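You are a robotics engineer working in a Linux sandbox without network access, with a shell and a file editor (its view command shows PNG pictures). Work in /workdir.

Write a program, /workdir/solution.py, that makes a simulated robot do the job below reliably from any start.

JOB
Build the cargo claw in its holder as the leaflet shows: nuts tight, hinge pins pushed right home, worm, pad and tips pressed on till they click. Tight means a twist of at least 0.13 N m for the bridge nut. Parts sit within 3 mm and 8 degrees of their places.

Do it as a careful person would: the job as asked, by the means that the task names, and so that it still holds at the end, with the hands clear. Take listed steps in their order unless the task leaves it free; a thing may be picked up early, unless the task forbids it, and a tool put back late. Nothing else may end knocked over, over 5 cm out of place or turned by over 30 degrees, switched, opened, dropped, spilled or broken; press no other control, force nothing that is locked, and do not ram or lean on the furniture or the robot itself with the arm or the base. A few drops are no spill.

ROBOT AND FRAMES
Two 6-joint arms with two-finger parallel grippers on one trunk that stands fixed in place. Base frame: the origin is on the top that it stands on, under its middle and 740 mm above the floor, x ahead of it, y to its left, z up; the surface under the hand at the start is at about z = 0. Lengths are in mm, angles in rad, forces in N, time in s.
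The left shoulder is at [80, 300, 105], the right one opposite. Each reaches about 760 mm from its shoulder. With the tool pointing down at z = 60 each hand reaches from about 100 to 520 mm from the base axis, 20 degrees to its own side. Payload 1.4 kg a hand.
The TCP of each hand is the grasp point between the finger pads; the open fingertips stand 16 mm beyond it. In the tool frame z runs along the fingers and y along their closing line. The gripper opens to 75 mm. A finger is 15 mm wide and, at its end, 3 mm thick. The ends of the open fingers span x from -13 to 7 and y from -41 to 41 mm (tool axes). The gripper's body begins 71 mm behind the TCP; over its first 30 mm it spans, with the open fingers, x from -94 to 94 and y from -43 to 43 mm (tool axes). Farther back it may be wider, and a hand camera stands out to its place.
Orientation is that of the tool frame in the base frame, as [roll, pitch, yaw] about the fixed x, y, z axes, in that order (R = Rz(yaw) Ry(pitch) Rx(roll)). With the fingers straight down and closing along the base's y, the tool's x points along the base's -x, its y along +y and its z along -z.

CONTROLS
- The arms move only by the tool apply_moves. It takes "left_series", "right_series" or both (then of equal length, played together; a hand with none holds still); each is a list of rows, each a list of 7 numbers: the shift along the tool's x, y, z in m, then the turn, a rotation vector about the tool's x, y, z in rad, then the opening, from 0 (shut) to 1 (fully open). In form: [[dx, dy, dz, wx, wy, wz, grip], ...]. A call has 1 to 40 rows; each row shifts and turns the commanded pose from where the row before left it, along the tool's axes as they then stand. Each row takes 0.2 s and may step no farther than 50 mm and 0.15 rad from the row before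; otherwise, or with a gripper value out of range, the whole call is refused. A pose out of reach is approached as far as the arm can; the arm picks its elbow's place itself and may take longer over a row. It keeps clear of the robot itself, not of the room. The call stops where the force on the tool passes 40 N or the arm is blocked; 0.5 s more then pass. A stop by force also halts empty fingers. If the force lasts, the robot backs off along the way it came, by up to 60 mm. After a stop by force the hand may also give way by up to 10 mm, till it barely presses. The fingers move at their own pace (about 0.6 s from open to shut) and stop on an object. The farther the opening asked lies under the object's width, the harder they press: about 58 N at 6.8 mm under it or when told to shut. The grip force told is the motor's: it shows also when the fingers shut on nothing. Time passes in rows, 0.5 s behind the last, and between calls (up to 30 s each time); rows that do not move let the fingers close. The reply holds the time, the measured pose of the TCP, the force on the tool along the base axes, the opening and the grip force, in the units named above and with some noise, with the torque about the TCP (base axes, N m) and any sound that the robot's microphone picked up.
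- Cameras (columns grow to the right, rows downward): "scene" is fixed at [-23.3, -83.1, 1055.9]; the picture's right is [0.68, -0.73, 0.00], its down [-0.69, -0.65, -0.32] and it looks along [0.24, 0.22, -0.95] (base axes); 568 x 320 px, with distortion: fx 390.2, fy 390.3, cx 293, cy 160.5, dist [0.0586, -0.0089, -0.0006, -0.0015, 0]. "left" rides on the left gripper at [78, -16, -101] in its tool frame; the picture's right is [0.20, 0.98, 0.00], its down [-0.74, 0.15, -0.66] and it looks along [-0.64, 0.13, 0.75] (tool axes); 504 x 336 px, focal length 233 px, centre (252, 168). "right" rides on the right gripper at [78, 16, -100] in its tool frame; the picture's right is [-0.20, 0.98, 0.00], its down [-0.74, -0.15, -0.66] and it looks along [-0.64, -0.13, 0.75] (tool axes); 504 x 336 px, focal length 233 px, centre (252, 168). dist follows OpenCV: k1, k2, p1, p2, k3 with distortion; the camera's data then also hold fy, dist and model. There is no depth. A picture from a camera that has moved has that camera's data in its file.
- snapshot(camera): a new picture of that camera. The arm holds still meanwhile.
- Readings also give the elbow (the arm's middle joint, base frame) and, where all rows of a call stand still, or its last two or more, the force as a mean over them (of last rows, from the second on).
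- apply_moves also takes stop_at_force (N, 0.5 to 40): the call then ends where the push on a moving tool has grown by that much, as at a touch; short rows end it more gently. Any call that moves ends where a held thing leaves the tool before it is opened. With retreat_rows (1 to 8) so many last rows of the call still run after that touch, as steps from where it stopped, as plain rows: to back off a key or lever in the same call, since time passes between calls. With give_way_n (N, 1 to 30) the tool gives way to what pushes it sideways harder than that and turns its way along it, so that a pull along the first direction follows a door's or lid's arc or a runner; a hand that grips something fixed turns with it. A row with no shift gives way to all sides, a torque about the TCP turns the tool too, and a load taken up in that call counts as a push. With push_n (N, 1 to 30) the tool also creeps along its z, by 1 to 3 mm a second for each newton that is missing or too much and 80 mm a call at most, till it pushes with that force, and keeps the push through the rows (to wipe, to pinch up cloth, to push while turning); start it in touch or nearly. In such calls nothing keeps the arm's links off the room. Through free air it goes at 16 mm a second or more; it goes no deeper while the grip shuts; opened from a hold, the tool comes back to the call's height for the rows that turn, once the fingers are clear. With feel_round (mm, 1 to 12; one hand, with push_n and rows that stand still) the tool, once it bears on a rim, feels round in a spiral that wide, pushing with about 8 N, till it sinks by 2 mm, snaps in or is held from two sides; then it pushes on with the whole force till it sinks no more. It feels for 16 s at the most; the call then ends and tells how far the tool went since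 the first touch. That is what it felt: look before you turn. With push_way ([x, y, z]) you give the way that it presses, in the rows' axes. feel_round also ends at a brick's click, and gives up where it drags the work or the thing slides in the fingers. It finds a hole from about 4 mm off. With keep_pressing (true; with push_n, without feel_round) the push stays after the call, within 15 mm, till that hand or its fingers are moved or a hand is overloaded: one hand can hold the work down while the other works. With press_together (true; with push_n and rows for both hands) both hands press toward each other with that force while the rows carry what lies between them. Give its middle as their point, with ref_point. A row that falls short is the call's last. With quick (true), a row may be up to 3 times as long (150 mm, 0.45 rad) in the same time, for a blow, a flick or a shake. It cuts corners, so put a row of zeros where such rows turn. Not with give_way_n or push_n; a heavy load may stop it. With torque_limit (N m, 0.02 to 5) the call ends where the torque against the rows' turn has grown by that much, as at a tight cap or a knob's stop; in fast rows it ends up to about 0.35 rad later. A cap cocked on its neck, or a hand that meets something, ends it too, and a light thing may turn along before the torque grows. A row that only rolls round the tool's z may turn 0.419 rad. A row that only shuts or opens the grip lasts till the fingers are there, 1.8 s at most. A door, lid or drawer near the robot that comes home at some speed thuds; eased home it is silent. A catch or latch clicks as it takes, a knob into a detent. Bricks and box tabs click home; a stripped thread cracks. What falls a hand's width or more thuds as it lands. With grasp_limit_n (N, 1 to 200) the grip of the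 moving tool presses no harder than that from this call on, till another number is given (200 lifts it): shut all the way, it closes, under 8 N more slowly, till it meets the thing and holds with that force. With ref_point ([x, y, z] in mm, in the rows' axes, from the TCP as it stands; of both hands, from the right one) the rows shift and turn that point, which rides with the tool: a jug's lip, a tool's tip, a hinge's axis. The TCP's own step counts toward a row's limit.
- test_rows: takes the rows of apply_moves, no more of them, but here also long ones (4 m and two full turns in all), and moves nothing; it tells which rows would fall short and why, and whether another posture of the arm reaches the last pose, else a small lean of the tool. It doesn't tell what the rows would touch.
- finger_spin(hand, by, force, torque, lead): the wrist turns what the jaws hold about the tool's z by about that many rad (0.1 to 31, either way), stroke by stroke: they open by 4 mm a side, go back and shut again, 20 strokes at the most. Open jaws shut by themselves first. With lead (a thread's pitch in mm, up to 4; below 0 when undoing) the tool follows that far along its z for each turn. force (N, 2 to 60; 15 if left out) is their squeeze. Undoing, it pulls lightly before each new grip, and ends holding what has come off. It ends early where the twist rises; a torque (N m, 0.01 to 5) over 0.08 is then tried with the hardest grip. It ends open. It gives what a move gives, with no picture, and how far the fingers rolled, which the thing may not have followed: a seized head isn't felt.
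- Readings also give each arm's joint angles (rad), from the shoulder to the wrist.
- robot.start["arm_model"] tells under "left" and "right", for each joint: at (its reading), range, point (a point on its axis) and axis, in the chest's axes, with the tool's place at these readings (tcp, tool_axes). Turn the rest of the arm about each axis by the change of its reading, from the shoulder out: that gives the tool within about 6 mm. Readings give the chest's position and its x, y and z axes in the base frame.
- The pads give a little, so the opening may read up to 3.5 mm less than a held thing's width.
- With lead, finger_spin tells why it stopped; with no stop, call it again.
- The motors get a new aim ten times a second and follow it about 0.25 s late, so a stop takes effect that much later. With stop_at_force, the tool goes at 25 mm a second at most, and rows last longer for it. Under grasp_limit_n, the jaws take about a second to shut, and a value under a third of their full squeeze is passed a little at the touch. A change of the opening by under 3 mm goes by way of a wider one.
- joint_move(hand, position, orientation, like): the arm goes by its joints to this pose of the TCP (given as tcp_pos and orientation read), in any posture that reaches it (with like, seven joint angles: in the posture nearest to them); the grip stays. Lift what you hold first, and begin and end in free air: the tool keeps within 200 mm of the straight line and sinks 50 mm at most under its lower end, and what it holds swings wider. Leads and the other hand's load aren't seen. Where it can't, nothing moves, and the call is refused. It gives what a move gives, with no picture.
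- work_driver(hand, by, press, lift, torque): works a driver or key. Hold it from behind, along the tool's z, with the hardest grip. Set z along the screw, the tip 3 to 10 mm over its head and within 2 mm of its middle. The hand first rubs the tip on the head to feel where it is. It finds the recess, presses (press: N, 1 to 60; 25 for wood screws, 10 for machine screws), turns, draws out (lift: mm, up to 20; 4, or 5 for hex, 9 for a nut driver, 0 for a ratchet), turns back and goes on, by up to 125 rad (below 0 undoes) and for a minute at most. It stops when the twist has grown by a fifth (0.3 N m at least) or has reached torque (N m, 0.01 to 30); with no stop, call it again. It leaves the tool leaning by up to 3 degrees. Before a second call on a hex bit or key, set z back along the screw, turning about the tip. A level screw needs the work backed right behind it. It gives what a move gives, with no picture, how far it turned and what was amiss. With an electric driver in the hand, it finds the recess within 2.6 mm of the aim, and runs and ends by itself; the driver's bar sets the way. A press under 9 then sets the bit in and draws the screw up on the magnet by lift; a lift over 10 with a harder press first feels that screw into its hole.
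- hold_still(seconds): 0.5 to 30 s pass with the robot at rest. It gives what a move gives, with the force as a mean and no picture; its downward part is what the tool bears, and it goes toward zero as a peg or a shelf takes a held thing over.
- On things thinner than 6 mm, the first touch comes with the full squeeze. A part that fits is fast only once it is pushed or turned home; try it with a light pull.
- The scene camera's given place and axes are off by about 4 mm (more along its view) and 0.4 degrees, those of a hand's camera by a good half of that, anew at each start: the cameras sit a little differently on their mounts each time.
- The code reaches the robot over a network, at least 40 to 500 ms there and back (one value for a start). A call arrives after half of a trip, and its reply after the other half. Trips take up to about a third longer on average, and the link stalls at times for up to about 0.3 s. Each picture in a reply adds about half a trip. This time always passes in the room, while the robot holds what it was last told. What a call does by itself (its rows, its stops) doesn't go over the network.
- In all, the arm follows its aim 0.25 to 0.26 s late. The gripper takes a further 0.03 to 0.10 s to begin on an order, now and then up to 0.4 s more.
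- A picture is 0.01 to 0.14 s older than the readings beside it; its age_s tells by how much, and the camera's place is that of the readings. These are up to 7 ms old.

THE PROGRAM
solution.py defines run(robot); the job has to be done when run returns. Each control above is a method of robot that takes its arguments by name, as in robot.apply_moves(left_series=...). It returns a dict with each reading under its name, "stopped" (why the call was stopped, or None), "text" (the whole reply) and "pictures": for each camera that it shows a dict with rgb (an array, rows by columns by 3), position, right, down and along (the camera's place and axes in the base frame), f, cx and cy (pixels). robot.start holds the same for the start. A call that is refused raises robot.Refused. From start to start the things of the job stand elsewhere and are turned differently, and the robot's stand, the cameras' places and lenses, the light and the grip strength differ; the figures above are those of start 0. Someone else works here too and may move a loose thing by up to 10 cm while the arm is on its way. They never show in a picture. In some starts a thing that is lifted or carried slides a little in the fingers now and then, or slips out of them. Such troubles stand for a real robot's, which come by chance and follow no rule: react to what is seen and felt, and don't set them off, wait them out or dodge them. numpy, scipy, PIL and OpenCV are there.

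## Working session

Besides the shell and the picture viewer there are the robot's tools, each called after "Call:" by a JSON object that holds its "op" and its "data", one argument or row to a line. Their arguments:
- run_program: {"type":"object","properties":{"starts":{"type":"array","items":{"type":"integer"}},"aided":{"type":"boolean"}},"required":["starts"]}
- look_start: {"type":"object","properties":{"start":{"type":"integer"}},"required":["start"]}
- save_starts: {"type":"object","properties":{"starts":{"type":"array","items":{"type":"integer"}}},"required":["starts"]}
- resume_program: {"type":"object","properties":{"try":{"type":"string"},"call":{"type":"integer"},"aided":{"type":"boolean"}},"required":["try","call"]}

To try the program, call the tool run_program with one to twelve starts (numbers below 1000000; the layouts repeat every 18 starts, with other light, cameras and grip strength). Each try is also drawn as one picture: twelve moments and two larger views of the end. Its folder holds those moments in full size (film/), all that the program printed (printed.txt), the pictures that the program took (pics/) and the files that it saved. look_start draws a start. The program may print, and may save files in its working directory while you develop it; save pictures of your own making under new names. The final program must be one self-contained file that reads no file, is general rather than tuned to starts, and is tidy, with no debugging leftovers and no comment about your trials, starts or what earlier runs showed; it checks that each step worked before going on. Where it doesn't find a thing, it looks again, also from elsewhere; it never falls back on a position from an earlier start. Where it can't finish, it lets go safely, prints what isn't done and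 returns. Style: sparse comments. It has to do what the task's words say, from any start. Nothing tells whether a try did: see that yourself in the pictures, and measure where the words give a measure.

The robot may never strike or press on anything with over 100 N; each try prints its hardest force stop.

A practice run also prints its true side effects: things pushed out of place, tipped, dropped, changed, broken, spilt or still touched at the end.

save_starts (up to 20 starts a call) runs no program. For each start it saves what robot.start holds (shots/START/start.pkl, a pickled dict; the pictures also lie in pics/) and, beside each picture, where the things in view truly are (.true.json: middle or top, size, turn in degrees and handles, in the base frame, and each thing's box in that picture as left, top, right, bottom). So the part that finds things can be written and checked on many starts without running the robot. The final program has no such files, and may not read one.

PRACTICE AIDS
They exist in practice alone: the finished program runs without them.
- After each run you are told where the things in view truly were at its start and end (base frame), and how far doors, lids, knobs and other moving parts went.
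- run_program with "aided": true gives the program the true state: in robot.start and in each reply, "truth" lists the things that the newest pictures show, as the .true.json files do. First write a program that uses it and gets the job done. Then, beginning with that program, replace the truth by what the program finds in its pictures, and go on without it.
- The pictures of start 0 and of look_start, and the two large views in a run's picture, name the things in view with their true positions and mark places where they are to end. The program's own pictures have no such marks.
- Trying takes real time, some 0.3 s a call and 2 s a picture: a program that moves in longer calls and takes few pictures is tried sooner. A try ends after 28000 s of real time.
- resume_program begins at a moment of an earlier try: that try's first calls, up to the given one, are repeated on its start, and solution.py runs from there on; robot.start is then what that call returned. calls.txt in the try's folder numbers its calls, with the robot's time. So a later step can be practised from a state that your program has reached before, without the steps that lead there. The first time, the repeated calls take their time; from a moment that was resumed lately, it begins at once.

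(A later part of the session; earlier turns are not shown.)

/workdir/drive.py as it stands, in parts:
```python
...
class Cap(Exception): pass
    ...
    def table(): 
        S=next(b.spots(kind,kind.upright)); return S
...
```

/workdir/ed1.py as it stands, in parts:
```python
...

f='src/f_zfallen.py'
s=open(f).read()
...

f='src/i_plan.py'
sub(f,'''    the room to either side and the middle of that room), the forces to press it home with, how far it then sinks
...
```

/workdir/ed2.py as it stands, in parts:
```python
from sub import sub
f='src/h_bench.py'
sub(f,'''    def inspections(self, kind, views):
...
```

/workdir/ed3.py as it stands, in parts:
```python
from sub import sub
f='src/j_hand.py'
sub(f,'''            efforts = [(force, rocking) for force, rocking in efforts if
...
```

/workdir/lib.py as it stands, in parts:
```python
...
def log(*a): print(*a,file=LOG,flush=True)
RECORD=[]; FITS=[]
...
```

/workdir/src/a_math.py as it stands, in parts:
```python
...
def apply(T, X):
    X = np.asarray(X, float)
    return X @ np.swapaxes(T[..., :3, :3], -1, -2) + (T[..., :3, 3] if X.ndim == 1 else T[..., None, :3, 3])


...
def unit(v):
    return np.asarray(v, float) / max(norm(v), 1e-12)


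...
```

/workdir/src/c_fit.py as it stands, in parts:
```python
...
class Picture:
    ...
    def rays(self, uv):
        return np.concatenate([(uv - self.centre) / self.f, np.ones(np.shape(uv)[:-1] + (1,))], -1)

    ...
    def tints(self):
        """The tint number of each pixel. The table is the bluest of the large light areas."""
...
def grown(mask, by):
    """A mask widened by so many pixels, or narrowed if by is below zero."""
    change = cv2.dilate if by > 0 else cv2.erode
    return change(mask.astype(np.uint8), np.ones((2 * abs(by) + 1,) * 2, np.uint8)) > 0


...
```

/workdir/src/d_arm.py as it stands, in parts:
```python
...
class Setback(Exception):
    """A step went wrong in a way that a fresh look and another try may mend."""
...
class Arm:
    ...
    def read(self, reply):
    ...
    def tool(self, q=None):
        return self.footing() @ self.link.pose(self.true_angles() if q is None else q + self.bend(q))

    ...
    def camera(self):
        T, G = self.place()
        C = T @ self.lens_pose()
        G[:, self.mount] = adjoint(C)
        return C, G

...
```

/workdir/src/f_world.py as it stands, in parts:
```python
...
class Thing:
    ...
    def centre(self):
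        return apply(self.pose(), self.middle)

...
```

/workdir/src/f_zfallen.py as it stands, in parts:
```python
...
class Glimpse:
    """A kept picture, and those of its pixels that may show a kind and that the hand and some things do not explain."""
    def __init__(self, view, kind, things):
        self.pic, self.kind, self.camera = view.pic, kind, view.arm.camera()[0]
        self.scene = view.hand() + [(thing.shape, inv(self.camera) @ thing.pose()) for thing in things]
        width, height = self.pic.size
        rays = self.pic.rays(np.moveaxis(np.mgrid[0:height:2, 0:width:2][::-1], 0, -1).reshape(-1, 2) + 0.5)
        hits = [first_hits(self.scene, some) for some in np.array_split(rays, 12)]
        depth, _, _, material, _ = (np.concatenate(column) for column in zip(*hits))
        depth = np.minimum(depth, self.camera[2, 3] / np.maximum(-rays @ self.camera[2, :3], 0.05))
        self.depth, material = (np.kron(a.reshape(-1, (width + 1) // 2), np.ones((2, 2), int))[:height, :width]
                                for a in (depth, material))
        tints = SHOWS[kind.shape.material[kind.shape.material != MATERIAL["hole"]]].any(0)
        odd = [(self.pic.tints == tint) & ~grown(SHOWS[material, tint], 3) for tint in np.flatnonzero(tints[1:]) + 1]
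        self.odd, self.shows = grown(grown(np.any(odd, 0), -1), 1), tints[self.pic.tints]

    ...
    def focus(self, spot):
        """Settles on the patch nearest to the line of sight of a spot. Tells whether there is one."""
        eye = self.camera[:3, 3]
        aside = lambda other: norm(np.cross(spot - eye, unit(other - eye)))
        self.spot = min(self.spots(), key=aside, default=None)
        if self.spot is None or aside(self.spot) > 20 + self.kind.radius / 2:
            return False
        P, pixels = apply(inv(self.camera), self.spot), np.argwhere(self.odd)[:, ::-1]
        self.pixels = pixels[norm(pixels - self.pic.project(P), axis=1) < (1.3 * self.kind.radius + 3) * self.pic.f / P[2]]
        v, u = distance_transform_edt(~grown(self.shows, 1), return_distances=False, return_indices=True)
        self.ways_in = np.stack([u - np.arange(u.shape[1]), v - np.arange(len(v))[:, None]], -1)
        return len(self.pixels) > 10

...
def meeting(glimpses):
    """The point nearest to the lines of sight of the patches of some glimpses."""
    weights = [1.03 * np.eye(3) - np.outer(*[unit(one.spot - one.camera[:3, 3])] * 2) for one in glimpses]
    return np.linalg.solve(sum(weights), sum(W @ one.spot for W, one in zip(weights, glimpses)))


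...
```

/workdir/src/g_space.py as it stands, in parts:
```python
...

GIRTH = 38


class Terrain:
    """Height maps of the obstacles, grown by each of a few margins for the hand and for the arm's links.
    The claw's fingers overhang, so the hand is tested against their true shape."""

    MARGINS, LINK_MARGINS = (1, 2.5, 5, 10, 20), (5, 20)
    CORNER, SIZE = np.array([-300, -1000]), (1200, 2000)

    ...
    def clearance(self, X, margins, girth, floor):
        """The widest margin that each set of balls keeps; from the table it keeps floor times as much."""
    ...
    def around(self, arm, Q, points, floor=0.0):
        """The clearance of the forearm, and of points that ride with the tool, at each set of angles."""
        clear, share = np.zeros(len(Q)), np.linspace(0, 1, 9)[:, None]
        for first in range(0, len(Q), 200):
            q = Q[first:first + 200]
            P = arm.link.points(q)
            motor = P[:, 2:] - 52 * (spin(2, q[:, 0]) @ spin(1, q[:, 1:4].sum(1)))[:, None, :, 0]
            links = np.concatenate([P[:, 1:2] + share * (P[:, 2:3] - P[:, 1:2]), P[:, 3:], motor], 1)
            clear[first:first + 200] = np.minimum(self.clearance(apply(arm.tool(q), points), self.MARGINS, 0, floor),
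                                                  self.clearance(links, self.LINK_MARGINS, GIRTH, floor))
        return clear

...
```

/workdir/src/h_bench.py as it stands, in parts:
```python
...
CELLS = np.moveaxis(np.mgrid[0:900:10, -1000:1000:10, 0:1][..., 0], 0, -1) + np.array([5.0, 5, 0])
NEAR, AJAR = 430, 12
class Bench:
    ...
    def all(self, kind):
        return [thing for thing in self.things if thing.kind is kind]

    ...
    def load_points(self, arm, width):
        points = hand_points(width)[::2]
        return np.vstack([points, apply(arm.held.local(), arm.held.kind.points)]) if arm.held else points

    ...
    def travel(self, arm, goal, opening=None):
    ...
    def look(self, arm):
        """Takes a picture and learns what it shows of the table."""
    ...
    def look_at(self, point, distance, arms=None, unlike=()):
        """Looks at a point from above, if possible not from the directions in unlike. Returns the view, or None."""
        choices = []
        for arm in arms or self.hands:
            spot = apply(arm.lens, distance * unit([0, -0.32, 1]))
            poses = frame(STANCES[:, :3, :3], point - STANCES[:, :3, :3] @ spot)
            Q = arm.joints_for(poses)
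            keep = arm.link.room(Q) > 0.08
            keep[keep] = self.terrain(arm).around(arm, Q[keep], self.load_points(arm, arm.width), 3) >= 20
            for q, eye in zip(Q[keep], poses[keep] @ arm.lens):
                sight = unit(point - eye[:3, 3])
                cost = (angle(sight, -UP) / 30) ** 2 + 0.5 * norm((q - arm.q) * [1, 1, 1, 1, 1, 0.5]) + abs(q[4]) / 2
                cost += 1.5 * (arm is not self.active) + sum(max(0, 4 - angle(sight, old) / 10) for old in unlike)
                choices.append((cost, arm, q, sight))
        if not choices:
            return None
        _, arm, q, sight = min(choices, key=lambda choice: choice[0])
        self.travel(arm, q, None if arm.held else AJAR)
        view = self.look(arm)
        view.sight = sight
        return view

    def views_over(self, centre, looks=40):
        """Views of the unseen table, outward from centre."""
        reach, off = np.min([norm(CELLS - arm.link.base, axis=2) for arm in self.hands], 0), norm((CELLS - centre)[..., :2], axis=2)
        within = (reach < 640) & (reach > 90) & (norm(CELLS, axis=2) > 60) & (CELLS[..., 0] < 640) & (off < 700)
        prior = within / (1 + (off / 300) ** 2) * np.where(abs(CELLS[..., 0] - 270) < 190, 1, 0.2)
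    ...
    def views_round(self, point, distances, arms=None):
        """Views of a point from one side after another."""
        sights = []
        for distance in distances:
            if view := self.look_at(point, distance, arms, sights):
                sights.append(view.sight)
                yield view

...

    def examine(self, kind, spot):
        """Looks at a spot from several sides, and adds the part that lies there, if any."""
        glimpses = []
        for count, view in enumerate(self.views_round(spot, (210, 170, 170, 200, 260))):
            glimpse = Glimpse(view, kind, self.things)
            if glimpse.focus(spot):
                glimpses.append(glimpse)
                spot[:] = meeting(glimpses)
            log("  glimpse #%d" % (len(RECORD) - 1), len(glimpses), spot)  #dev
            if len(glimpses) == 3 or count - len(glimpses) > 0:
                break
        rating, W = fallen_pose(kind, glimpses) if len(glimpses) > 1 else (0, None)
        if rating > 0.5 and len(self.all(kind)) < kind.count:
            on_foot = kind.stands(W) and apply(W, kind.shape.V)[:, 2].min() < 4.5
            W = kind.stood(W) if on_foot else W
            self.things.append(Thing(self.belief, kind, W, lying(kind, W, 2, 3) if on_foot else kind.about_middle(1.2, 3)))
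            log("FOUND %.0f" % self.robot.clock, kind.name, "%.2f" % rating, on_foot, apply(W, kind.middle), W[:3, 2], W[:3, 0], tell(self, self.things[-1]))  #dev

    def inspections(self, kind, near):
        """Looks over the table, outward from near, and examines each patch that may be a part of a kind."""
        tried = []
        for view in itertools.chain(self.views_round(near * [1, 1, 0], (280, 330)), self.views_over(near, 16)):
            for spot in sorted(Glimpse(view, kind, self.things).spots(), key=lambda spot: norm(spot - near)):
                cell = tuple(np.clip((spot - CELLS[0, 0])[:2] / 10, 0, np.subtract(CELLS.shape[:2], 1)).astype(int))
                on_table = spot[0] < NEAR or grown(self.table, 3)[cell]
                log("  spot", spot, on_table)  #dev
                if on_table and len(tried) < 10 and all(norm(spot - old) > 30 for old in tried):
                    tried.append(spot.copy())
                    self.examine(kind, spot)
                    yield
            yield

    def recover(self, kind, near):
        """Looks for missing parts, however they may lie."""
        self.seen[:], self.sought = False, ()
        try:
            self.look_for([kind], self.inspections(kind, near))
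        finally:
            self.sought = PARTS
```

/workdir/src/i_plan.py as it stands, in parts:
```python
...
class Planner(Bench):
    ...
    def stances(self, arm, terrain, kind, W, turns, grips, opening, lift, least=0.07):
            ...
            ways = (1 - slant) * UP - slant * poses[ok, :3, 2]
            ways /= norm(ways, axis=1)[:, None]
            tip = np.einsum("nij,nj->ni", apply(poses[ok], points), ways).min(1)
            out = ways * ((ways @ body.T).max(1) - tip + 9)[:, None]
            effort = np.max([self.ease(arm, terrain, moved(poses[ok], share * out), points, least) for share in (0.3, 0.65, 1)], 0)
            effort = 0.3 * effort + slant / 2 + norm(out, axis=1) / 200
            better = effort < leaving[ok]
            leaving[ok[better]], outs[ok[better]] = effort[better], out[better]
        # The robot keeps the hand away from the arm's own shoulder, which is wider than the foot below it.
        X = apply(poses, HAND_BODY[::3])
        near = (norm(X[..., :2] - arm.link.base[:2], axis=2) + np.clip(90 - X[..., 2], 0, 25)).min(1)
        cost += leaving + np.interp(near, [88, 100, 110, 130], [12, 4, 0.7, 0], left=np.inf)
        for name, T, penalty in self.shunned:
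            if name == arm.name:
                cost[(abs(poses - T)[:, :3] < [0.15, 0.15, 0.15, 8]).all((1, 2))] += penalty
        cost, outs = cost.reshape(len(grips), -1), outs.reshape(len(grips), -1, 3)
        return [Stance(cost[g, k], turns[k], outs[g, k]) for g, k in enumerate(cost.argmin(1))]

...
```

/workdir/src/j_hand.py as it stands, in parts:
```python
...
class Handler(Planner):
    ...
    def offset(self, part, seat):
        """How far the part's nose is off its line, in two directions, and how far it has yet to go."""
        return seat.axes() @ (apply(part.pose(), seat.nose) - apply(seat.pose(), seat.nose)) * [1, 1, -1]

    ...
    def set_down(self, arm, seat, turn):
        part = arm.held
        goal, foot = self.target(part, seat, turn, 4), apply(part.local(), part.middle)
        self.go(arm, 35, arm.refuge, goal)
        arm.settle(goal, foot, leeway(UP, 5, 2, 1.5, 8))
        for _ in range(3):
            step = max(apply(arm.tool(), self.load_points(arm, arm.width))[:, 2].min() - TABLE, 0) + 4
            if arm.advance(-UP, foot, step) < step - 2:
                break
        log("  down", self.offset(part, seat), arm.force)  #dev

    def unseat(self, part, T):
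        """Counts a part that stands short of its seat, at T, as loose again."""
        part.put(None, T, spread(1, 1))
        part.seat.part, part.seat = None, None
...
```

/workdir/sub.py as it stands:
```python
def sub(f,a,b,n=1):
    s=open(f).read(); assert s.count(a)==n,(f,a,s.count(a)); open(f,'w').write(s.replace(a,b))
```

```bash
cd /workdir && cat fake.py && cat t16.py && cat sub.py && cat ov && cat lg && sed -n 1,30p src/a_math.py
```

```text
"offline check of planning logic: perfect arm, no pictures"
import lib
from lib import *
import traceback,resource
RNG=np.random.default_rng(0)
class Sim:
    class Refused(Exception): pass
    def __init__(s,n): s.start=Fake(n).start; s.clock=0; s.truth=None; s.calls=0
    def test_rows(s,**k): return dict(text='every row is in reach')
CUR=dict(seat=None,stop=0,nut=0)
def fake_send(a,aims,opening=None,**o):
    a.opening=a.opening if opening is None else opening
    aims=a.spaced(aims); a.robot.clock+=0.2*len(aims)+0.8; a.clock=a.robot.clock; a.aim=aims[-1]; a.note(a.link.pose(a.aim)); a.force=np.zeros(3); a.moment=np.zeros(3)
    seat=CUR['seat']
    if a.held and seat:
        off=B.offset(a.held,seat)
        if norm(off[:2])<12:
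            if off[2]>CUR['stop']+1.5 and CUR.get('hit'): CUR.update(stop=0,hit=False)
            if off[2]<CUR['stop']:
                a.note(a.link.pose(a.joints_for(moved(a.tool(),seat.way()*(off[2]-CUR['stop']))))); a.force=-5*seat.way(); CUR['hit']=True
                if CUR['stop']==0 and seat.clicks: a.clicked=True
    if a.opening==0:
        a.width=B.mv.width-1
        if not a.held:
            CUR['nut']+=len(aims)
            if CUR['nut']>290: a.moment[2]=0.3
    else: a.width=a.opening
    a.squeeze=58*(a.opening==0)
    return True
class F: shown=1; good=True; score=.8; surprise=0; alike=True; tinted=1; count=99; change=np.zeros(6)
class FV:
    def __init__(s,arm,things): s.arm=arm; arm.robot.clock+=0.5
    def measure(s,t,*a,**k): FITS.append((t,F)); return F
    def sees(s,*a): return True
    def fit(s,*a): return F
    def take(s,*a): pass
def push(a,f,p,rows=3): a.send([a.joints_for(moved(a.tool(),unit(f)*1.2))]*4)
Arm.push=push; Arm.rock=lambda a,f,s,p:a.send([a.aim]*19); Arm.strain_for=lambda a,*k:np.zeros(6)
Arm.send=fake_send; Arm.shut=lambda a,n=0:a.wait(2,0); Arm.sync=lambda a,q:None; Arm.lead=lambda a,c,q:0*c
lib.View=FV; lib.show=lambda *a:None; Bench.look=lambda b,arm:FV(arm,[])
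KEEP=("MOVE","SETBACK","TIGHTEN","POKE")+tuple(sys.argv[2:])
lib.log=lambda *a:print(*a) if str(a[0]).startswith(KEEP) else None
oa=Handler.approach
def approach(b,m,o): b.mv=m; CUR.update(seat=None,nut=0); oa(b,m,o)
Handler.approach=approach
oc=Handler.carry
def carry(b,arm,seat): CUR['seat']=None; s=oc(b,arm,seat); CUR.update(seat=seat,stop=(seat.gate.depth if seat.gate else 0)*(RNG.random()<0.3),hit=False); return s
Handler.carry=carry
om=Job.measure_pins
def mp(b,pins):
    om(b,pins)
    for p in pins:
        if getattr(p,'m',0): p.origin=p.seat.T
        p.m=1
Job.measure_pins=mp
L=pickle.load(open('/workdir/layouts.pkl','rb'))
def setup(n):
    global B
    B=Job(Sim(n)); things,B.table,e=L[n]; B.ends=[min(e[0],-430),max(e[1],430)]; B.seen[:]=True
    for a in B.arms: a.lens=inv(a.link.pose(a.q))@camera_pose(B.robot.start['pictures'][a.name]); a.read=lambda r:None; a.send([B.parked(a)],12)
    for k,T in things: B.things.append(Thing(B.belief,KINDS[k],T,spread(1,1)))
    B.holder,B.rack=B.all(HOLDER)[0],B.all(RACK)[0]
    B.belief.P*=0.003
    return B
if __name__=='__main__':
  for n in map(int,sys.argv[1].split(',')):
    print('=====',n); t0=time.time(); setup(n)
    try: list(B.build()); B.finish()
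    except Exception: print(traceback.format_exc()[-900:])
    print('clock',B.robot.clock,'cpu',time.time()-t0,'rss',resource.getrusage(0).ru_maxrss/1000)
"offline smoke test of recover() with recorded pictures"
from lib import *
import lib
R=Rec('runs/018_start3'); b=undump('runs/018_start3/end.pkl'); b.lost={}; b.sought=PARTS; b.robot=type('r',(),dict(clock=0,truth=None))
for t in b.things: t.suspect=False
ids=iter([241,242,243,244,245,246])
def look_at(point,distance,arms=None,unlike=()):
    r=R.rec[next(ids)]; A,pic=replay(b,r); v=View(A,b.things,pic); v.study(b.sought); v.sight=UP; return v
b.look_at=look_at
b.things[:]=[t for t in b.things if t.kind is not TIP or t.parent]
print(len(b.all(TIP))); TIP.count=len(b.all(TIP))+1
b.recover(TIP,np.array([273,-300,50.]))
def sub(f,a,b,n=1):
    s=open(f).read(); assert s.count(a)==n,(f,a,s.count(a)); open(f,'w').write(s.replace(a,b))
#!/bin/bash
for d in runs/$1; do echo "=== ${d##*start}"; grep -E "^MOVE|^SETBACK|^END|^SURVEY|^FAILED|^CRASH|CAPPED|DESYNC|^DROP|^FOUND|^RECOV|^PINS|^POKE|^TIGHTEN|NOTE|parent moved" $d/log.txt | grep -v -E "for drop|heard: (a )?(snap|click)${2:+|$2}" | sed -E "s/np.float64//g; s/array//g; s/([0-9]\.[0-9])[0-9]+/\1/g; s/[][(),']/ /g; s/ +/ /g; s/-0\. /0 /g; s/([0-9])\. /\1 /g" | sed -E 's/(lean [0-9]+).*/\1/; s/^(RECOVERED [0-9]+ [a-z]+).*/\1/' | cut -c1-${W:-125}; done
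#!/bin/bash
# lg run from [n] [extra-exclude]
f=$(ls -d runs/$1)/log.txt
sed -n "/$2/,\$p" $f | grep -v -E "^search|^  travel${4:+|$4}" | sed -E "s/np.float64//g; s/array//g; s/([0-9]\.[0-9])[0-9]+/\1/g; s/[][(),']/ /g; s/ +/ /g; s/-0\. /0 /g; s/([0-9])\. /\1 /g" | cut -c1-${W:-170} | head -${3:-60}
import contextlib
import itertools
import re
from collections import defaultdict, namedtuple
from functools import cached_property

import cv2
import numpy as np
from numpy.linalg import inv, norm
from scipy.ndimage import distance_transform_edt
from scipy.sparse.csgraph import dijkstra
from scipy.spatial import ConvexHull
from scipy.spatial.transform import Rotation

cv2.setNumThreads(1)
rad = np.radians
UP = np.array([0.0, 0.0, 1.0])


# ---------------------------------------------------------------- frames

def skew(v):
    return np.array([[0, -v[2], v[1]], [v[2], 0, -v[0]], [-v[1], v[0], 0]], float)


def rot(v):
    t = norm(v)
    if t < 1e-12:
        return np.eye(3)
    K = skew(np.asarray(v) / t)
```

```bash
cd /workdir; for r in 016 017 018 019; do for d in runs/${r}_*; do echo "$d $(stat -c %y $d/start.pkl 2>/dev/null | cut -c12-19) $(stat -c %y $d/log.txt | cut -c12-19) $(grep -h ^END $d/log.txt)"; done; done; sed -n 295,342p src/d_arm.py
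```

```text
runs/016_start0  18:57:48 
runs/016_start13  18:57:15 
runs/016_start4  18:57:05 
runs/016_start5  18:57:15 
runs/016_start8  18:57:18 
runs/016_start9  18:57:27 
runs/017_start0 19:28:51 19:42:48 END 648.8 104 cpu 59 rss 209
runs/017_start10 19:28:42 19:47:32 END 836.9 76 cpu 44 rss 203
runs/017_start11 19:28:20 19:37:49 END 446.4 71 cpu 53 rss 197
runs/017_start13 19:27:51 19:56:01 END 1087.9 154 cpu 93 rss 207
runs/017_start14 19:27:51 19:44:03 END 659.3 109 cpu 54 rss 212
runs/017_start2 19:28:20 19:45:19 END 747.0 69 cpu 36 rss 201
runs/017_start3 19:28:47 19:39:41 END 529.0 85 cpu 52 rss 199
runs/017_start4 19:27:51 19:39:34 END 534.5 100 cpu 54 rss 210
runs/017_start5 19:27:51 19:44:30 END 729.7 69 cpu 37 rss 197
runs/017_start7 19:28:20 19:45:45 END 739.7 73 cpu 47 rss 204
runs/017_start8 19:28:21 19:40:16 END 586.9 86 cpu 58 rss 201
runs/017_start9 19:28:45 19:39:08 END 641.2 97 cpu 83 rss 182
runs/018_start0 20:30:35 21:36:55 END 2152.8 257 cpu 258 rss 262
runs/018_start1 20:31:46 21:34:31 END 1926.7 303 cpu 185 rss 248
runs/018_start11 20:31:10 21:31:01 END 1883.0 268 cpu 228 rss 253
runs/018_start13 20:31:11 21:47:19 END 2151.3 260 cpu 225 rss 266
runs/018_start14 20:30:35 21:36:21 END 2030.5 252 cpu 248 rss 252
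runs/018_start15 20:30:35 21:28:57 END 1957.2 188 cpu 241 rss 257
runs/018_start16 20:31:11 21:29:24 END 1774.8 235 cpu 212 rss 246
runs/018_start2 20:31:46 21:23:09 END 1553.0 195 cpu 184 rss 246
runs/018_start3 20:31:44 21:39:34 END 2097.6 250 cpu 236 rss 247
runs/018_start5 20:31:46 21:40:22 END 2100.4 254 cpu 224 rss 254
runs/018_start7 20:30:35 21:30:42 END 1759.0 234 cpu 210 rss 247
runs/018_start9 20:31:02 21:09:51 END 1209.8 147 cpu 170 rss 246
runs/019_start0 00:02:04 00:29:09 END 932.9 110 cpu 212 rss 272
runs/019_start1 00:02:05 00:28:43 END 931.6 151 cpu 217 rss 312
runs/019_start11 00:02:43 00:29:06 END 930.3 138 cpu 156 rss 264
runs/019_start13 00:01:29 00:26:26 END 930.4 123 cpu 200 rss 267
runs/019_start15 00:02:46 00:27:52 END 931.6 120 cpu 114 rss 256
runs/019_start2 00:02:05 00:23:55 END 948.8 126 cpu 141 rss 267
runs/019_start3 00:02:43 00:27:58 END 932.2 120 cpu 253 rss 240
runs/019_start4 00:01:29 00:29:37 END 933.6 127 cpu 266 rss 255
runs/019_start5 00:02:35 00:24:56 END 931.4 134 cpu 152 rss 238
runs/019_start6 00:01:58 00:23:42 END 932.5 139 cpu 129 rss 214
runs/019_start7 00:01:29 00:28:24 END 931.7 134 cpu 173 rss 283
runs/019_start9 00:01:25 00:25:47 END 935.2 149 cpu 173 rss 239
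    def lead(self, change, q):
        """How far the aim must run ahead, against friction, for the joints to move by change at the angles q."""
        back, forth = (self.FRICTION[k] + self.trim[k] + self.FRICTION_PER_LOAD[k] * self.link.load(q) for k in (0, 1))
        return np.where(change > 0, forth, back) * np.tanh(change / 0.002)

    def within_limits(self, q):
        return np.clip(q, self.link.limits[:, 0] + 0.004, self.link.limits[:, 1] - 0.004)

    def resample(self, path, speed):
        """Angles along a path from here, one a row, at about speed mm/s and easing out."""
        dense = [self.q]
        for q in path:
            n = int(abs(q - dense[-1]).max() / 0.04) + 1
            dense += list(dense[-1] + (q - dense[-1]) * np.arange(1, n + 1)[:, None] / n)
        poses = self.link.pose(np.array(dense))
        steps = [untwist(inv(a) @ b) for a, b in zip(poses, poses[1:])]
        time = np.cumsum([0] + [max(norm(s[:3]) / speed, norm(s[3:]) / min(0.62, speed / 150)) + 1e-6 for s in steps])
        n = int(time[-1] / 0.2 + 0.8) + 1
        pace = np.minimum(np.minimum(np.arange(1, n + 1), np.arange(n, 0, -1)) / 1.7, 1)
        at = np.cumsum(pace) / pace.sum() * time[-1]
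        return np.array([np.interp(at, time, joint) for joint in np.transpose(dense)]).T

    def follow(self, path, speed=190, opening=None, rest=1):
        """Moves through a list of angles, as they will be read."""
        path = self.resample(path, speed)
        aims = list(self.within_limits(path + self.lead(np.diff(np.vstack([self.q, path]), axis=0), path)))
        return self.send(aims + aims[-1:] * rest, opening)

    def line(self, goal, start=None):
        """Angles along a straight line to a true tool pose."""
        start = self.tool() if start is None else start
        step = untwist(inv(start) @ goal)
        n = int(norm(step[:3]) / 15 + norm(step[3:]) / 0.1) + 1
        return self.joints_for(np.array([start @ twist(step * k / n) for k in range(1, n + 1)]))

    def wait(self, rows=1, opening=None):
        return self.send([self.aim] * rows, opening)

    def shut(self, newtons=200):
        self.opening = 0
        self.play_rows(self.rows([self.aim] * 2, 0), grasp_limit_n=newtons)

    def strain_for(self, q, force, point, torque=0):
        """How far the aim must lie past the angles q for a point that rides with the tool to bear on something."""
        T, P, A = self.link.chain(q)
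        return (np.cross(A, apply(T, point) - P) @ force / 1000 + A @ UP * torque) * (1 / self.STIFFNESS + self.FLEX)

    def push(self, force, point, rows=3):
```

```bash
cd /workdir && cp -r src bak/src_0055 && python - <<'E'
from sub import sub
sub('src/g_space.py','''GIRTH = 38

''','''GIRTH = 38


def from_shoulder(arm, X):
    """How far each set of points keeps from the space that the robot's guard keeps free round an arm's shoulder."""
    z = X[..., 2]
    return (norm(X[..., :2] - arm.link.base[:2], axis=-1) + np.clip(90 - z, 0, 25) + np.maximum(z - 175, 0)).min(-1) - 88

''')
sub('src/g_space.py','''            clear[first:first + 200] = np.minimum(self.clearance(apply(arm.tool(q), points), self.MARGINS, 0, floor),
                                                  self.clearance(links, self.LINK_MARGINS, GIRTH, floor))
''','''            X = apply(arm.tool(q), points)
            clear[first:first + 200] = np.min([self.clearance(X, self.MARGINS, 0, floor),
                                               self.clearance(links, self.LINK_MARGINS, GIRTH, floor),
                                               np.maximum(from_shoulder(arm, X[:, :len(HAND_BODY) // 2:2]), 0)], 0)
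''')
sub('src/i_plan.py','''        # The robot keeps the hand away from the arm's own shoulder, which is wider than the foot below it.
        X = apply(poses, HAND_BODY[::3])
        near = (norm(X[..., :2] - arm.link.base[:2], axis=2) + np.clip(90 - X[..., 2], 0, 25)).min(1)
        cost += leaving + np.interp(near, [88, 100, 110, 130], [12, 4, 0.7, 0], left=np.inf)
''','''        cost += leaving + np.interp(from_shoulder(arm, apply(poses, HAND_BODY[::3])), [0, 12, 22, 42], [10, 3.7, 0.7, 0])
''')
sub('src/h_bench.py','''        self.travel(arm, q, None if arm.held else AJAR)
        view = self.look(arm)
''','''        try:
            self.travel(arm, q, None if arm.held else AJAR)
        except Setback as setback:  #dev
            log("NOVIEW", setback)  #dev
            return None  #dev
        except Setback:
            return None
        view = self.look(arm)
''')
s=open('src/h_bench.py').read()
a=s.index('    def examine'); b=s.index('        rating, W = fallen_pose')
s=s[:a]+'''    def examine(self, first):
        """Looks at the patch of a glimpse from several sides, and adds the part that lies there, if any."""
        kind, spot, glimpses = first.kind, first.spot.copy(), []
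        for count, view in enumerate(self.views_round(spot, (210, 170, 170, 200, 180, 260))):
            glimpse = Glimpse(view, kind, self.things)
            if glimpse.focus([first] + glimpses):
                glimpses.append(glimpse)
                spot[:] = meeting([first] + glimpses)
            log("  glimpse #%d" % (len(RECORD) - 1), len(glimpses), spot)  #dev
            if len(glimpses) == 3 or count - len(glimpses) > 2 * bool(glimpses):
                break
'''+s[b:]
s=s.replace("if rating > 0.5 and len","if rating > 0.55 and len")
a=s.index('            for spot in sorted(Glimpse'); b=s.index('            yield\n\n    def recover')
s=s[:a]+'''            glimpse = Glimpse(view, kind, self.things)
            for spot in sorted(glimpse.spots(), key=lambda spot: norm(spot - near)):
                cell = tuple(np.clip((spot - CELLS[0, 0])[:2] / 10, 0, np.subtract(CELLS.shape[:2], 1)).astype(int))
                on_table = spot[0] < NEAR or grown(self.table, 3)[cell]
                on_robot = min(norm((spot - base)[:2]) for base in (0, *(arm.link.base for arm in self.arms))) < 72
                log("  spot #%d" % (len(RECORD) - 1), spot, on_table, on_robot)  #dev
                if on_table and not on_robot and len(tried) < 10 and all(norm(spot - old) > 30 for old in tried):
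                    tried.append(spot)
                    glimpse.spot = spot
                    self.examine(glimpse)
                    yield
'''+s[b:]
open('src/h_bench.py','w').write(s)
s=open('src/f_zfallen.py').read()
a=s.index('        odd = [(self'); b=s.index('        P, pixels = apply')
s=s[:a]+'''        odd = np.array([(self.pic.tints == tint) & ~grown(SHOWS[material, tint], 3) for tint in range(1, len(tints))])
        self.odd, self.foreign = grown(grown(odd[tints[1:]].any(0), -1), 1), odd[~tints[1:]].any(0)
        self.shows, self.eye = tints[self.pic.tints], self.camera[:3, 3]

    def spots(self):
        """About where the odd patches of the kind's leading tints and size lie, unless foreign things surround them."""
        leading = self.odd & self.kind.key[self.pic.tints]
        count, labels = cv2.connectedComponents(grown(leading, 3).astype(np.uint8))
        for label in range(1, count):
            v, u = np.nonzero((labels == label) & leading)
            uv, depth = np.c_[u, v], np.percentile(self.depth[v, u], 70) - 8
            size, P = depth / self.pic.f / self.kind.radius, self.pic.rays(uv.mean(0)) * depth
            if 60 < norm(P) < 520 and len(u) > max(15, 0.06 / size ** 2) and np.ptp(uv, axis=0).max() * size < 3.2:
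                if self.foreign[grown(labels == label, 4) & (labels != label)].mean() < 0.5:
                    yield apply(self.camera, P)

    def aside(self, places, spot):
        """How far some places lie from the line of sight of a spot."""
        return norm(np.cross(places - self.eye, unit(spot - self.eye)), axis=1)

    def focus(self, earlier):
        """Settles on the patch whose line of sight best meets those of earlier glimpses. Tells whether there is one."""
        last, nearer = earlier[-1], np.arange(-30, 130, 4)
        places = last.spot + nearer[:, None] * unit(last.eye - last.spot)
        doubt = abs(nearer) / 10 + sum(one.aside(places, one.spot) for one in earlier)
        misses = lambda spot: doubt - doubt.min() + self.aside(places, spot)
        spot = min(self.spots(), key=lambda spot: misses(spot).min(), default=None)
        if spot is None or misses(spot).min() > 16 + self.kind.radius / 2:
            return False
        self.spot = self.eye + unit(spot - self.eye) * norm(places[misses(spot).argmin()] - self.eye)
'''+s[b:]
s=s.replace("unit(one.spot - one.camera[:3, 3])","unit(one.spot - one.eye)")
open('src/f_zfallen.py','w').write(s)
sub('src/j_hand.py','''        log("  down", self.offset(part, seat), arm.force)  #dev
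''','''        log("  down", self.offset(part, seat), arm.force)  #dev
        if apply(arm.tool(), self.load_points(arm, arm.width))[:, 2].min() > 8:
            self.table[norm(CELLS - part.centre() * [1, 1, 0], axis=2) < part.radius + 30] = False
            raise Setback("something lies in the way")
''')
E
python t16.py 2>&1 | tail -30; cat fake3.py; grep -n "TINTS\|^SHOWS\|^MATERIAL" src/*.py | head; for d in runs/019_*; do grep -H -E "^FOUND|unreach" $d/log.txt | cut -c1-200; done
```

```text
3
  spot #-1 [ 271.22 -300.41    7.1 ] True False
  glimpse #-1 1 [ 271.43 -300.41    7.77]
  glimpse #-1 2 [ 271.98 -300.85    7.78]
  glimpse #-1 3 [ 272.25 -300.73    8.62]
    fallen 0.78 0.86 [ 273.14 -302.32    6.72] [-1.   -0.    0.05] [-0.05 -0.09 -0.99] sunk 0.0
    fallen 0.78 0.86 [ 273.15 -302.34    6.7 ] [-1.   -0.    0.05] [-0.05 -0.09 -0.99] sunk 0.0
    fallen 0.44 0.36 [ 271.44 -287.19   29.74] [-0.23 -0.62 -0.75] [ 0.97 -0.09 -0.22] sunk 0.0
    fallen 0.79 0.86 [ 273.22 -302.39    6.61] [-1.   -0.01  0.05] [-0.05 -0.09 -0.99] sunk 0.0
    fallen 0.78 0.87 [ 273.05 -302.16    7.03] [-1.   -0.01  0.05] [-0.04 -0.09 -0.99] sunk 0.0
    fallen 0.83 0.86 [ 273.89 -302.38    6.24] [1.   0.06 0.01] [ 0.01 -0.09 -1.  ] sunk 0.0
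    fallen 0.53 0.58 [ 268.69 -294.94   19.68] [-0.32 -0.77 -0.55] [ 0.93 -0.16 -0.32] sunk 0.0
    fallen 0.79 0.87 [ 273.11 -302.29    6.74] [-1.   -0.    0.05] [ 0.01 -1.    0.09] sunk 0.0
    fallen 0.65 0.84 [ 271.96 -300.31    9.33] [-0.51 -0.25 -0.82] [ 0.86 -0.12 -0.49] sunk 0.6
    fallen 0.65 0.84 [ 271.96 -300.31    9.33] [-0.51 -0.25 -0.82] [ 0.86 -0.12 -0.49] sunk 0.6
    fallen 0.79 0.87 [ 273.12 -302.29    6.74] [-1.   -0.    0.05] [ 0.01 -1.    0.09] sunk 0.0
    fallen 0.78 0.87 [ 273.05 -302.17    7.02] [-1.   -0.01  0.05] [-0.05 -0.09 -0.99] sunk 0.0
    fallen 0.36 0.27 [ 274.17 -275.55   31.5 ] [-0.01 -0.45 -0.89] [-0.02  0.89 -0.45] sunk 0.0
    fallen 0.79 0.86 [ 273.19 -302.39    6.6 ] [-1.   -0.    0.05] [-0.05 -0.09 -0.99] sunk 0.0
    fallen 0.78 0.87 [ 273.06 -302.17    7.01] [-1.   -0.    0.05] [-0.05 -0.09 -0.99] sunk 0.0
    fallen 0.83 0.86 [ 273.81 -302.27    6.42] [1.   0.06 0.  ] [ 0.01 -0.09 -1.  ] sunk 0.0
    fallen 0.78 0.86 [ 273.15 -302.33    6.71] [-1.   -0.    0.05] [-0.05 -0.09 -0.99] sunk 0.0
    fallen 0.79 0.86 [ 273.17 -302.35    6.63] [-1.   -0.    0.05] [0.05 0.09 0.99] sunk 0.0
    fallen 0.83 0.86 [ 273.91 -302.37    6.23] [1.   0.06 0.  ] [-0.01  0.09  1.  ] sunk 0.0
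FOUND 0 tip 0.84 False [ 273.91 -302.37    6.23] [1.   0.06 0.  ] [-0.01  0.09  1.  ] []
"offline: which grips exist for fallen parts?"
import sys; ARG=sys.argv[1:]; sys.argv=sys.argv[:1]
from fake import *
exec(open('fake2.py').read().split("def recover")[0].split("SEAT={}")[1])
lib.log=lambda *a:None
rng=np.random.default_rng(int(ARG[0])); kind=KINDS[ARG[1]]
rest=resting(eval(ARG[2]),kind.shape.V)
for _ in range(int(ARG[3])):
    n=int(rng.integers(18)); B=setup(n); S=seats_of(B)[kind.name]; part=B.all(kind)[0]
    while True:
        p=np.array([rng.uniform(130,380),B.holder.centre()[1]+rng.uniform(-220,220),0])
        if min(norm(apply(t.pose(),t.shape.V)[:,:2]-p[:2],axis=1).min() for t in B.things)>kind.radius*0.6+12 and abs(p-B.holder.centre())[:2].max()>80+kind.radius*0.6: break
    h=rng.uniform(0,360); W=turn_z(h)@rest; part.put(None,moved(W,p-apply(W,kind.middle)*[1,1,0]),spread(1,1))
    t0=time.time(); o=[]
    for arm in B.hands:
        st=sum([B.stances(arm,B.terrain(arm,part),kind,part.pose(),kind.turns,kind.grips[kind.widths==w],w+WIDE,B.lift(part)) for w in np.unique(kind.widths)],[])
        g=np.vstack([kind.grips[kind.widths==w] for w in np.unique(kind.widths)]); ok=np.isfinite([s.cost for s in st])
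        L=sorted({round(angle(T[:3,2],-UP)) for T in g[ok]}); o.append((arm.name[0],int(ok.sum()),L[:1]+L[-1:]))
    m=B.next_move(part,S[0])
    print(n,p.round(),round(h),o,'->','%.1f'%m.cost, '' if m is NO_MOVE else ('seat' if m.seat.parent else 'up' if kind.stands(m.seat.T) else 'side',round(angle(m.hold[:3,2],-UP))),'cpu %.0f'%(time.time()-t0),flush=True)
src/b_solid.py:4:TINTS = {
src/b_solid.py:12:MATERIALS = {
src/b_solid.py:22:MATERIAL = {name: k for k, name in enumerate(MATERIALS)}
src/b_solid.py:29:    return np.array([tint in names.split() for tint in TINTS])
src/b_solid.py:32:SHOWS = np.array([tint_set(names) for _, _, names in MATERIALS.values()])
src/c_fit.py:49:                          + float(np.log(sd).sum()) / 4 for mean, sd in TINTS.values()], axis=0)
runs/019_start0/log.txt:FOUND 684 pin 0.85 True [154.31 363.24   6.3 ] [0. 0. 1.] [0.89 0.46 0.  ] ['true [153. 364.   6.] yaw -63.0 z [0.0, 12.0]']
runs/019_start0/log.txt:FOUND 734 pin 0.85 True [154.15 363.22   6.3 ] [0. 0. 1.] [0.89 0.45 0.  ] ['true [153. 364.   6.] yaw -63.0 z [0.0, 12.0]']
runs/019_start0/log.txt:FOUND 784 pin 0.84 True [154.47 362.89   6.3 ] [0. 0. 1.] [0.9  0.44 0.  ] ['true [153. 364.   6.] yaw -63.0 z [0.0, 12.0]']
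runs/019_start0/log.txt:FOUND 834 pin 0.84 True [154.09 363.24   6.3 ] [0. 0. 1.] [0.89 0.45 0.  ] ['true [153. 364.   6.] yaw -63.0 z [0.0, 12.0]']
runs/019_start0/log.txt:FOUND 883 pin 0.85 True [154.35 362.96   6.3 ] [0. 0. 1.] [0.89 0.45 0.  ] ['true [153. 364.   6.] yaw -63.0 z [0.0, 12.0]']
runs/019_start0/log.txt:FOUND 933 pin 0.84 True [154.47 362.95   6.3 ] [0. 0. 1.] [0.9  0.44 0.  ] ['true [153. 364.   6.] yaw -63.0 z [0.0, 12.0]']
runs/019_start1/log.txt:FOUND 238 tip 0.83 False [ 345.37 -463.09    7.4 ] [ 0.83 -0.56  0.  ] [0.03 0.05 1.  ] []
runs/019_start1/log.txt:SETBACK 238 unreachable
runs/019_start1/log.txt:FOUND 262 tip 0.84 False [ 346.05 -462.08    6.94] [ 0.84 -0.54  0.01] [0.54 0.84 0.07] []
runs/019_start1/log.txt:SETBACK 262 unreachable
runs/019_start1/log.txt:FOUND 288 tip 0.83 False [ 345.15 -463.02    7.3 ] [ 0.82 -0.57 -0.  ] [-0.04 -0.05 -1.  ] []
runs/019_start1/log.txt:SETBACK 288 unreachable
runs/019_start1/log.txt:FAILED 288 tip unreachable
runs/019_start1/log.txt:FOUND 344 finger 0.77 False [ 258.73 -284.03    6.29] [ 1.   -0.04  0.  ] [ 0.04  1.   -0.03] ['true [ 261. -281.    6.] yaw 89.0 z [0.0, 12.0]']
runs/019_start1/log.txt:FOUND 405 finger 0.76 False [128.85   6.13   6.89] [ 1.    0.01 -0.01] [-0.01  1.    0.02] ['true [133.   7.   6.] yaw 91.0 z [0.0, 12.0]']
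runs/019_start1/log.txt:FOUND 692 finger 0.63 False [364.57  36.62   5.09] [-0.33  0.94 -0.01] [0.94 0.33 0.01] ['true [366.  41.   6.] yaw 20.0 z [0.0, 12.0]']
runs/019_start1/log.txt:FOUND 835 finger 0.68 False [ 418.37 -270.7    10.93] [ 0.77 -0.63 -0.13] [-0.61 -0.78  0.14] ['true [ 422. -268.   10.] yaw -129.0 z [-6.0, 25.0]']
runs/019_start1/log.txt:SETBACK 835 unreachable
runs/019_start1/log.txt:FAILED 835 finger unreachable
runs/019_start11/log.txt:FOUND 294 worm 0.70 True [ 624.57 -532.63   16.6 ] [0. 0. 1.] [ 0.74 -0.67  0.  ] ['true [ 628. -534.   16.] yaw 119.0 z [0.0, 32.0]']
runs/019_start11/log.txt:FOUND 661 pin 0.78 True [160.41 195.39   6.3 ] [0. 0. 1.] [ 1.   -0.05  0.  ] ['true [159. 191.   6.] yaw -28.0 z [0.0, 12.0]']
runs/019_start11/log.txt:FOUND 826 pin 0.81 True [146.14 146.18   6.3 ] [0. 0. 1.] [-0.84  0.55  0.  ] ['true [145. 142.   6.] yaw 59.0 z [0.0, 12.0]']
runs/019_start13/log.txt:FOUND 192 servo 0.70 True [178.74 183.93  22.6 ] [0. 0. 1.] [ 0.95 -0.31  0.  ] ['true [180. 185.  22.] yaw -108.0 z [0.0, 44.0]']
runs/019_start13/log.txt:FOUND 339 finger 0.78 False [439.82 119.15  26.91] [ 0.92 -0.16  0.36] [ 0.36 -0.05 -0.93] ['true [442. 119.  27.] yaw -10.0 z [-20.0, 73.0]']
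runs/019_start13/log.txt:SETBACK 339 unreachable
runs/019_start13/log.txt:FOUND 386 finger 0.77 False [439.63 119.31  26.88] [ 0.92 -0.16  0.36] [ 0.35 -0.06 -0.93] ['true [442. 119.  27.] yaw -10.0 z [-20.0, 73.0]']
runs/019_start13/log.txt:SETBACK 386 unreachable
runs/019_start13/log.txt:FOUND 806 worm 0.74 True [180.29  10.93  16.6 ] [0. 0. 1.] [0.94 0.34 0.  ] ['true [183.  13.  16.] yaw 98.0 z [0.0, 32.0]']
runs/019_start13/log.txt:FOUND 899 pin 0.80 True [207.36 133.51   6.3 ] [0. 0. 1.] [0.01 1.   0.  ] ['true [210. 135.   6.] yaw 66.0 z [0.0, 12.0]']
runs/019_start2/log.txt:FOUND 928 tip 0.73 False [ 302.73 -136.69   79.97] [-0.19  0.05 -0.98] [-0.88  0.43  0.2 ] ['true [ 305. -133.   83.] yaw -118.0 z [73.0, 93.0]']
runs/019_start3/log.txt:FOUND 189 tip 0.83 True [160.97  61.1   10.6 ] [0. 0. 1.] [0.72 0.69 0.  ] ['true [163.  61.  10.] yaw 133.0 z [0.0, 20.0]']
runs/019_start3/log.txt:FOUND 694 bush 0.51 False [239.07 751.76  24.  ] [0.68 0.42 0.6 ] [ 0.59  0.18 -0.79] []
runs/019_start3/log.txt:FOUND 756 bridge 0.81 True [ 302.04 -157.5     9.6 ] [0. 0. 1.] [ 0.15 -0.99  0.  ] ['true [ 303. -157.    9.] yaw 8.0 z [0.0, 18.0]']
runs/019_start3/log.txt:FOUND 823 bridge 0.78 False [134.38  26.2   11.76] [ 0.98 -0.21  0.06] [ 0.21  0.96 -0.19] ['true [136.  26.  11.] yaw -102.0 z [-6.0, 29.0]']
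runs/019_start3/log.txt:SETBACK 823 unreachable
runs/019_start3/log.txt:FOUND 877 bridge 0.82 False [134.65  26.47  11.77] [ 0.98 -0.21 -0.  ] [-0.21 -0.96  0.18] ['true [136.  26.  11.] yaw -102.0 z [-6.0, 29.0]']
runs/019_start3/log.txt:SETBACK 877 unreachable
runs/019_start3/log.txt:FOUND 932 bridge 0.75 False [134.28  26.6   11.87] [ 0.98 -0.21 -0.03] [-0.21 -0.96  0.18] ['true [136.  26.  11.] yaw -102.0 z [-6.0, 29.0]']
runs/019_start3/log.txt:SETBACK 932 unreachable
runs/019_start3/log.txt:FAILED 932 bridge unreachable
runs/019_start4/log.txt:FOUND 135 tip 0.82 True [327.19 -62.12  10.6 ] [0. 0. 1.] [-0.76 -0.65  0.  ] ['true [328. -62.  10.] yaw 40.0 z [0.0, 20.0]']
runs/019_start4/log.txt:FOUND 254 finger 0.75 False [132.13  67.6    6.92] [-1.    0.02  0.02] [-0.02 -1.   -0.04] ['true [133.  67.   6.] yaw -91.0 z [0.0, 12.0]']
runs/019_start4/log.txt:FOUND 322 finger 0.80 False [ 185.07 -169.76    7.57] [-0.52  0.86  0.02] [-0.86 -0.52  0.01] ['true [ 186. -169.    6.] yaw -149.0 z [0.0, 12.0]']
runs/019_start4/log.txt:FOUND 381 finger 0.75 False [134.96 -11.07   5.23] [0.64 0.77 0.01] [ 0.77 -0.64  0.01] ['true [138. -10.   6.] yaw -40.0 z [0.0, 12.0]']
runs/019_start4/log.txt:SETBACK 381 unreachable
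runs/019_start4/log.txt:FOUND 428 finger 0.75 False [135.14 -10.38   6.44] [0.64 0.77 0.01] [ 0.77 -0.64  0.01] ['true [138. -10.   6.] yaw -40.0 z [0.0, 12.0]']
runs/019_start4/log.txt:FOUND 521 pin 0.79 True [193.89 -41.78   6.3 ] [0. 0. 1.] [ 0.92 -0.38  0.  ] ['true [196. -41.   6.] yaw -112.0 z [0.0, 12.0]']
runs/019_start4/log.txt:FOUND 598 worm 0.78 True [158.36  12.49  16.6 ] [0. 0. 1.] [0.18 0.98 0.  ] ['true [161.  12.  16.] yaw -53.0 z [0.0, 32.0]']
runs/019_start4/log.txt:FOUND 675 tip 0.83 False [318.58  51.87  21.97] [-0.61  0.79 -0.  ] [-0. -0.  1.] []
runs/019_start4/log.txt:SETBACK 675 unreachable
runs/019_start4/log.txt:FOUND 710 tip 0.82 False [318.33  51.78  22.16] [-0.62  0.78  0.01] [-0.  0. -1.] []
runs/019_start4/log.txt:SETBACK 710 unreachable
runs/019_start4/log.txt:FOUND 744 tip 0.81 False [317.9   51.46  22.71] [-0.57  0.82  0.  ] [-0.02 -0.01 -1.  ] []
runs/019_start4/log.txt:SETBACK 744 unreachable
runs/019_start4/log.txt:FAILED 744 tip unreachable
runs/019_start5/log.txt:FOUND 176 finger 0.79 False [207.02 -78.97  27.49] [ 0.79 -0.5   0.36] [ 0.3  -0.2  -0.93] ['true [207. -79.  27.] yaw -33.0 z [-20.0, 73.0]']
runs/019_start7/log.txt:FOUND 846 pin 0.81 True [453.44  26.06   6.3 ] [0. 0. 1.] [ 0.59 -0.81  0.  ] ['true [449.  26.   6.] yaw -54.0 z [0.0, 12.0]']
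runs/019_start7/log.txt:FOUND 932 pin 0.76 True [124.32 104.02   6.3 ] [0. 0. 1.] [-1.    0.07  0.  ] ['true [121.  99.   6.] yaw 89.0 z [0.0, 12.0]']
runs/019_start9/log.txt:FOUND 350 pin 0.75 True [165.98 108.5    6.3 ] [0. 0. 1.] [0.77 0.64 0.  ] ['true [164. 106.   6.] yaw -50.0 z [0.0, 12.0]']
runs/019_start9/log.txt:FOUND 430 bush 0.82 False [ 225.84 -171.36    8.71] [-0.59  0.81  0.  ] [ 0.02  0.02 -1.  ] ['true [ 225. -173.    8.] yaw -144.0 z [-3.0, 19.0]']
```

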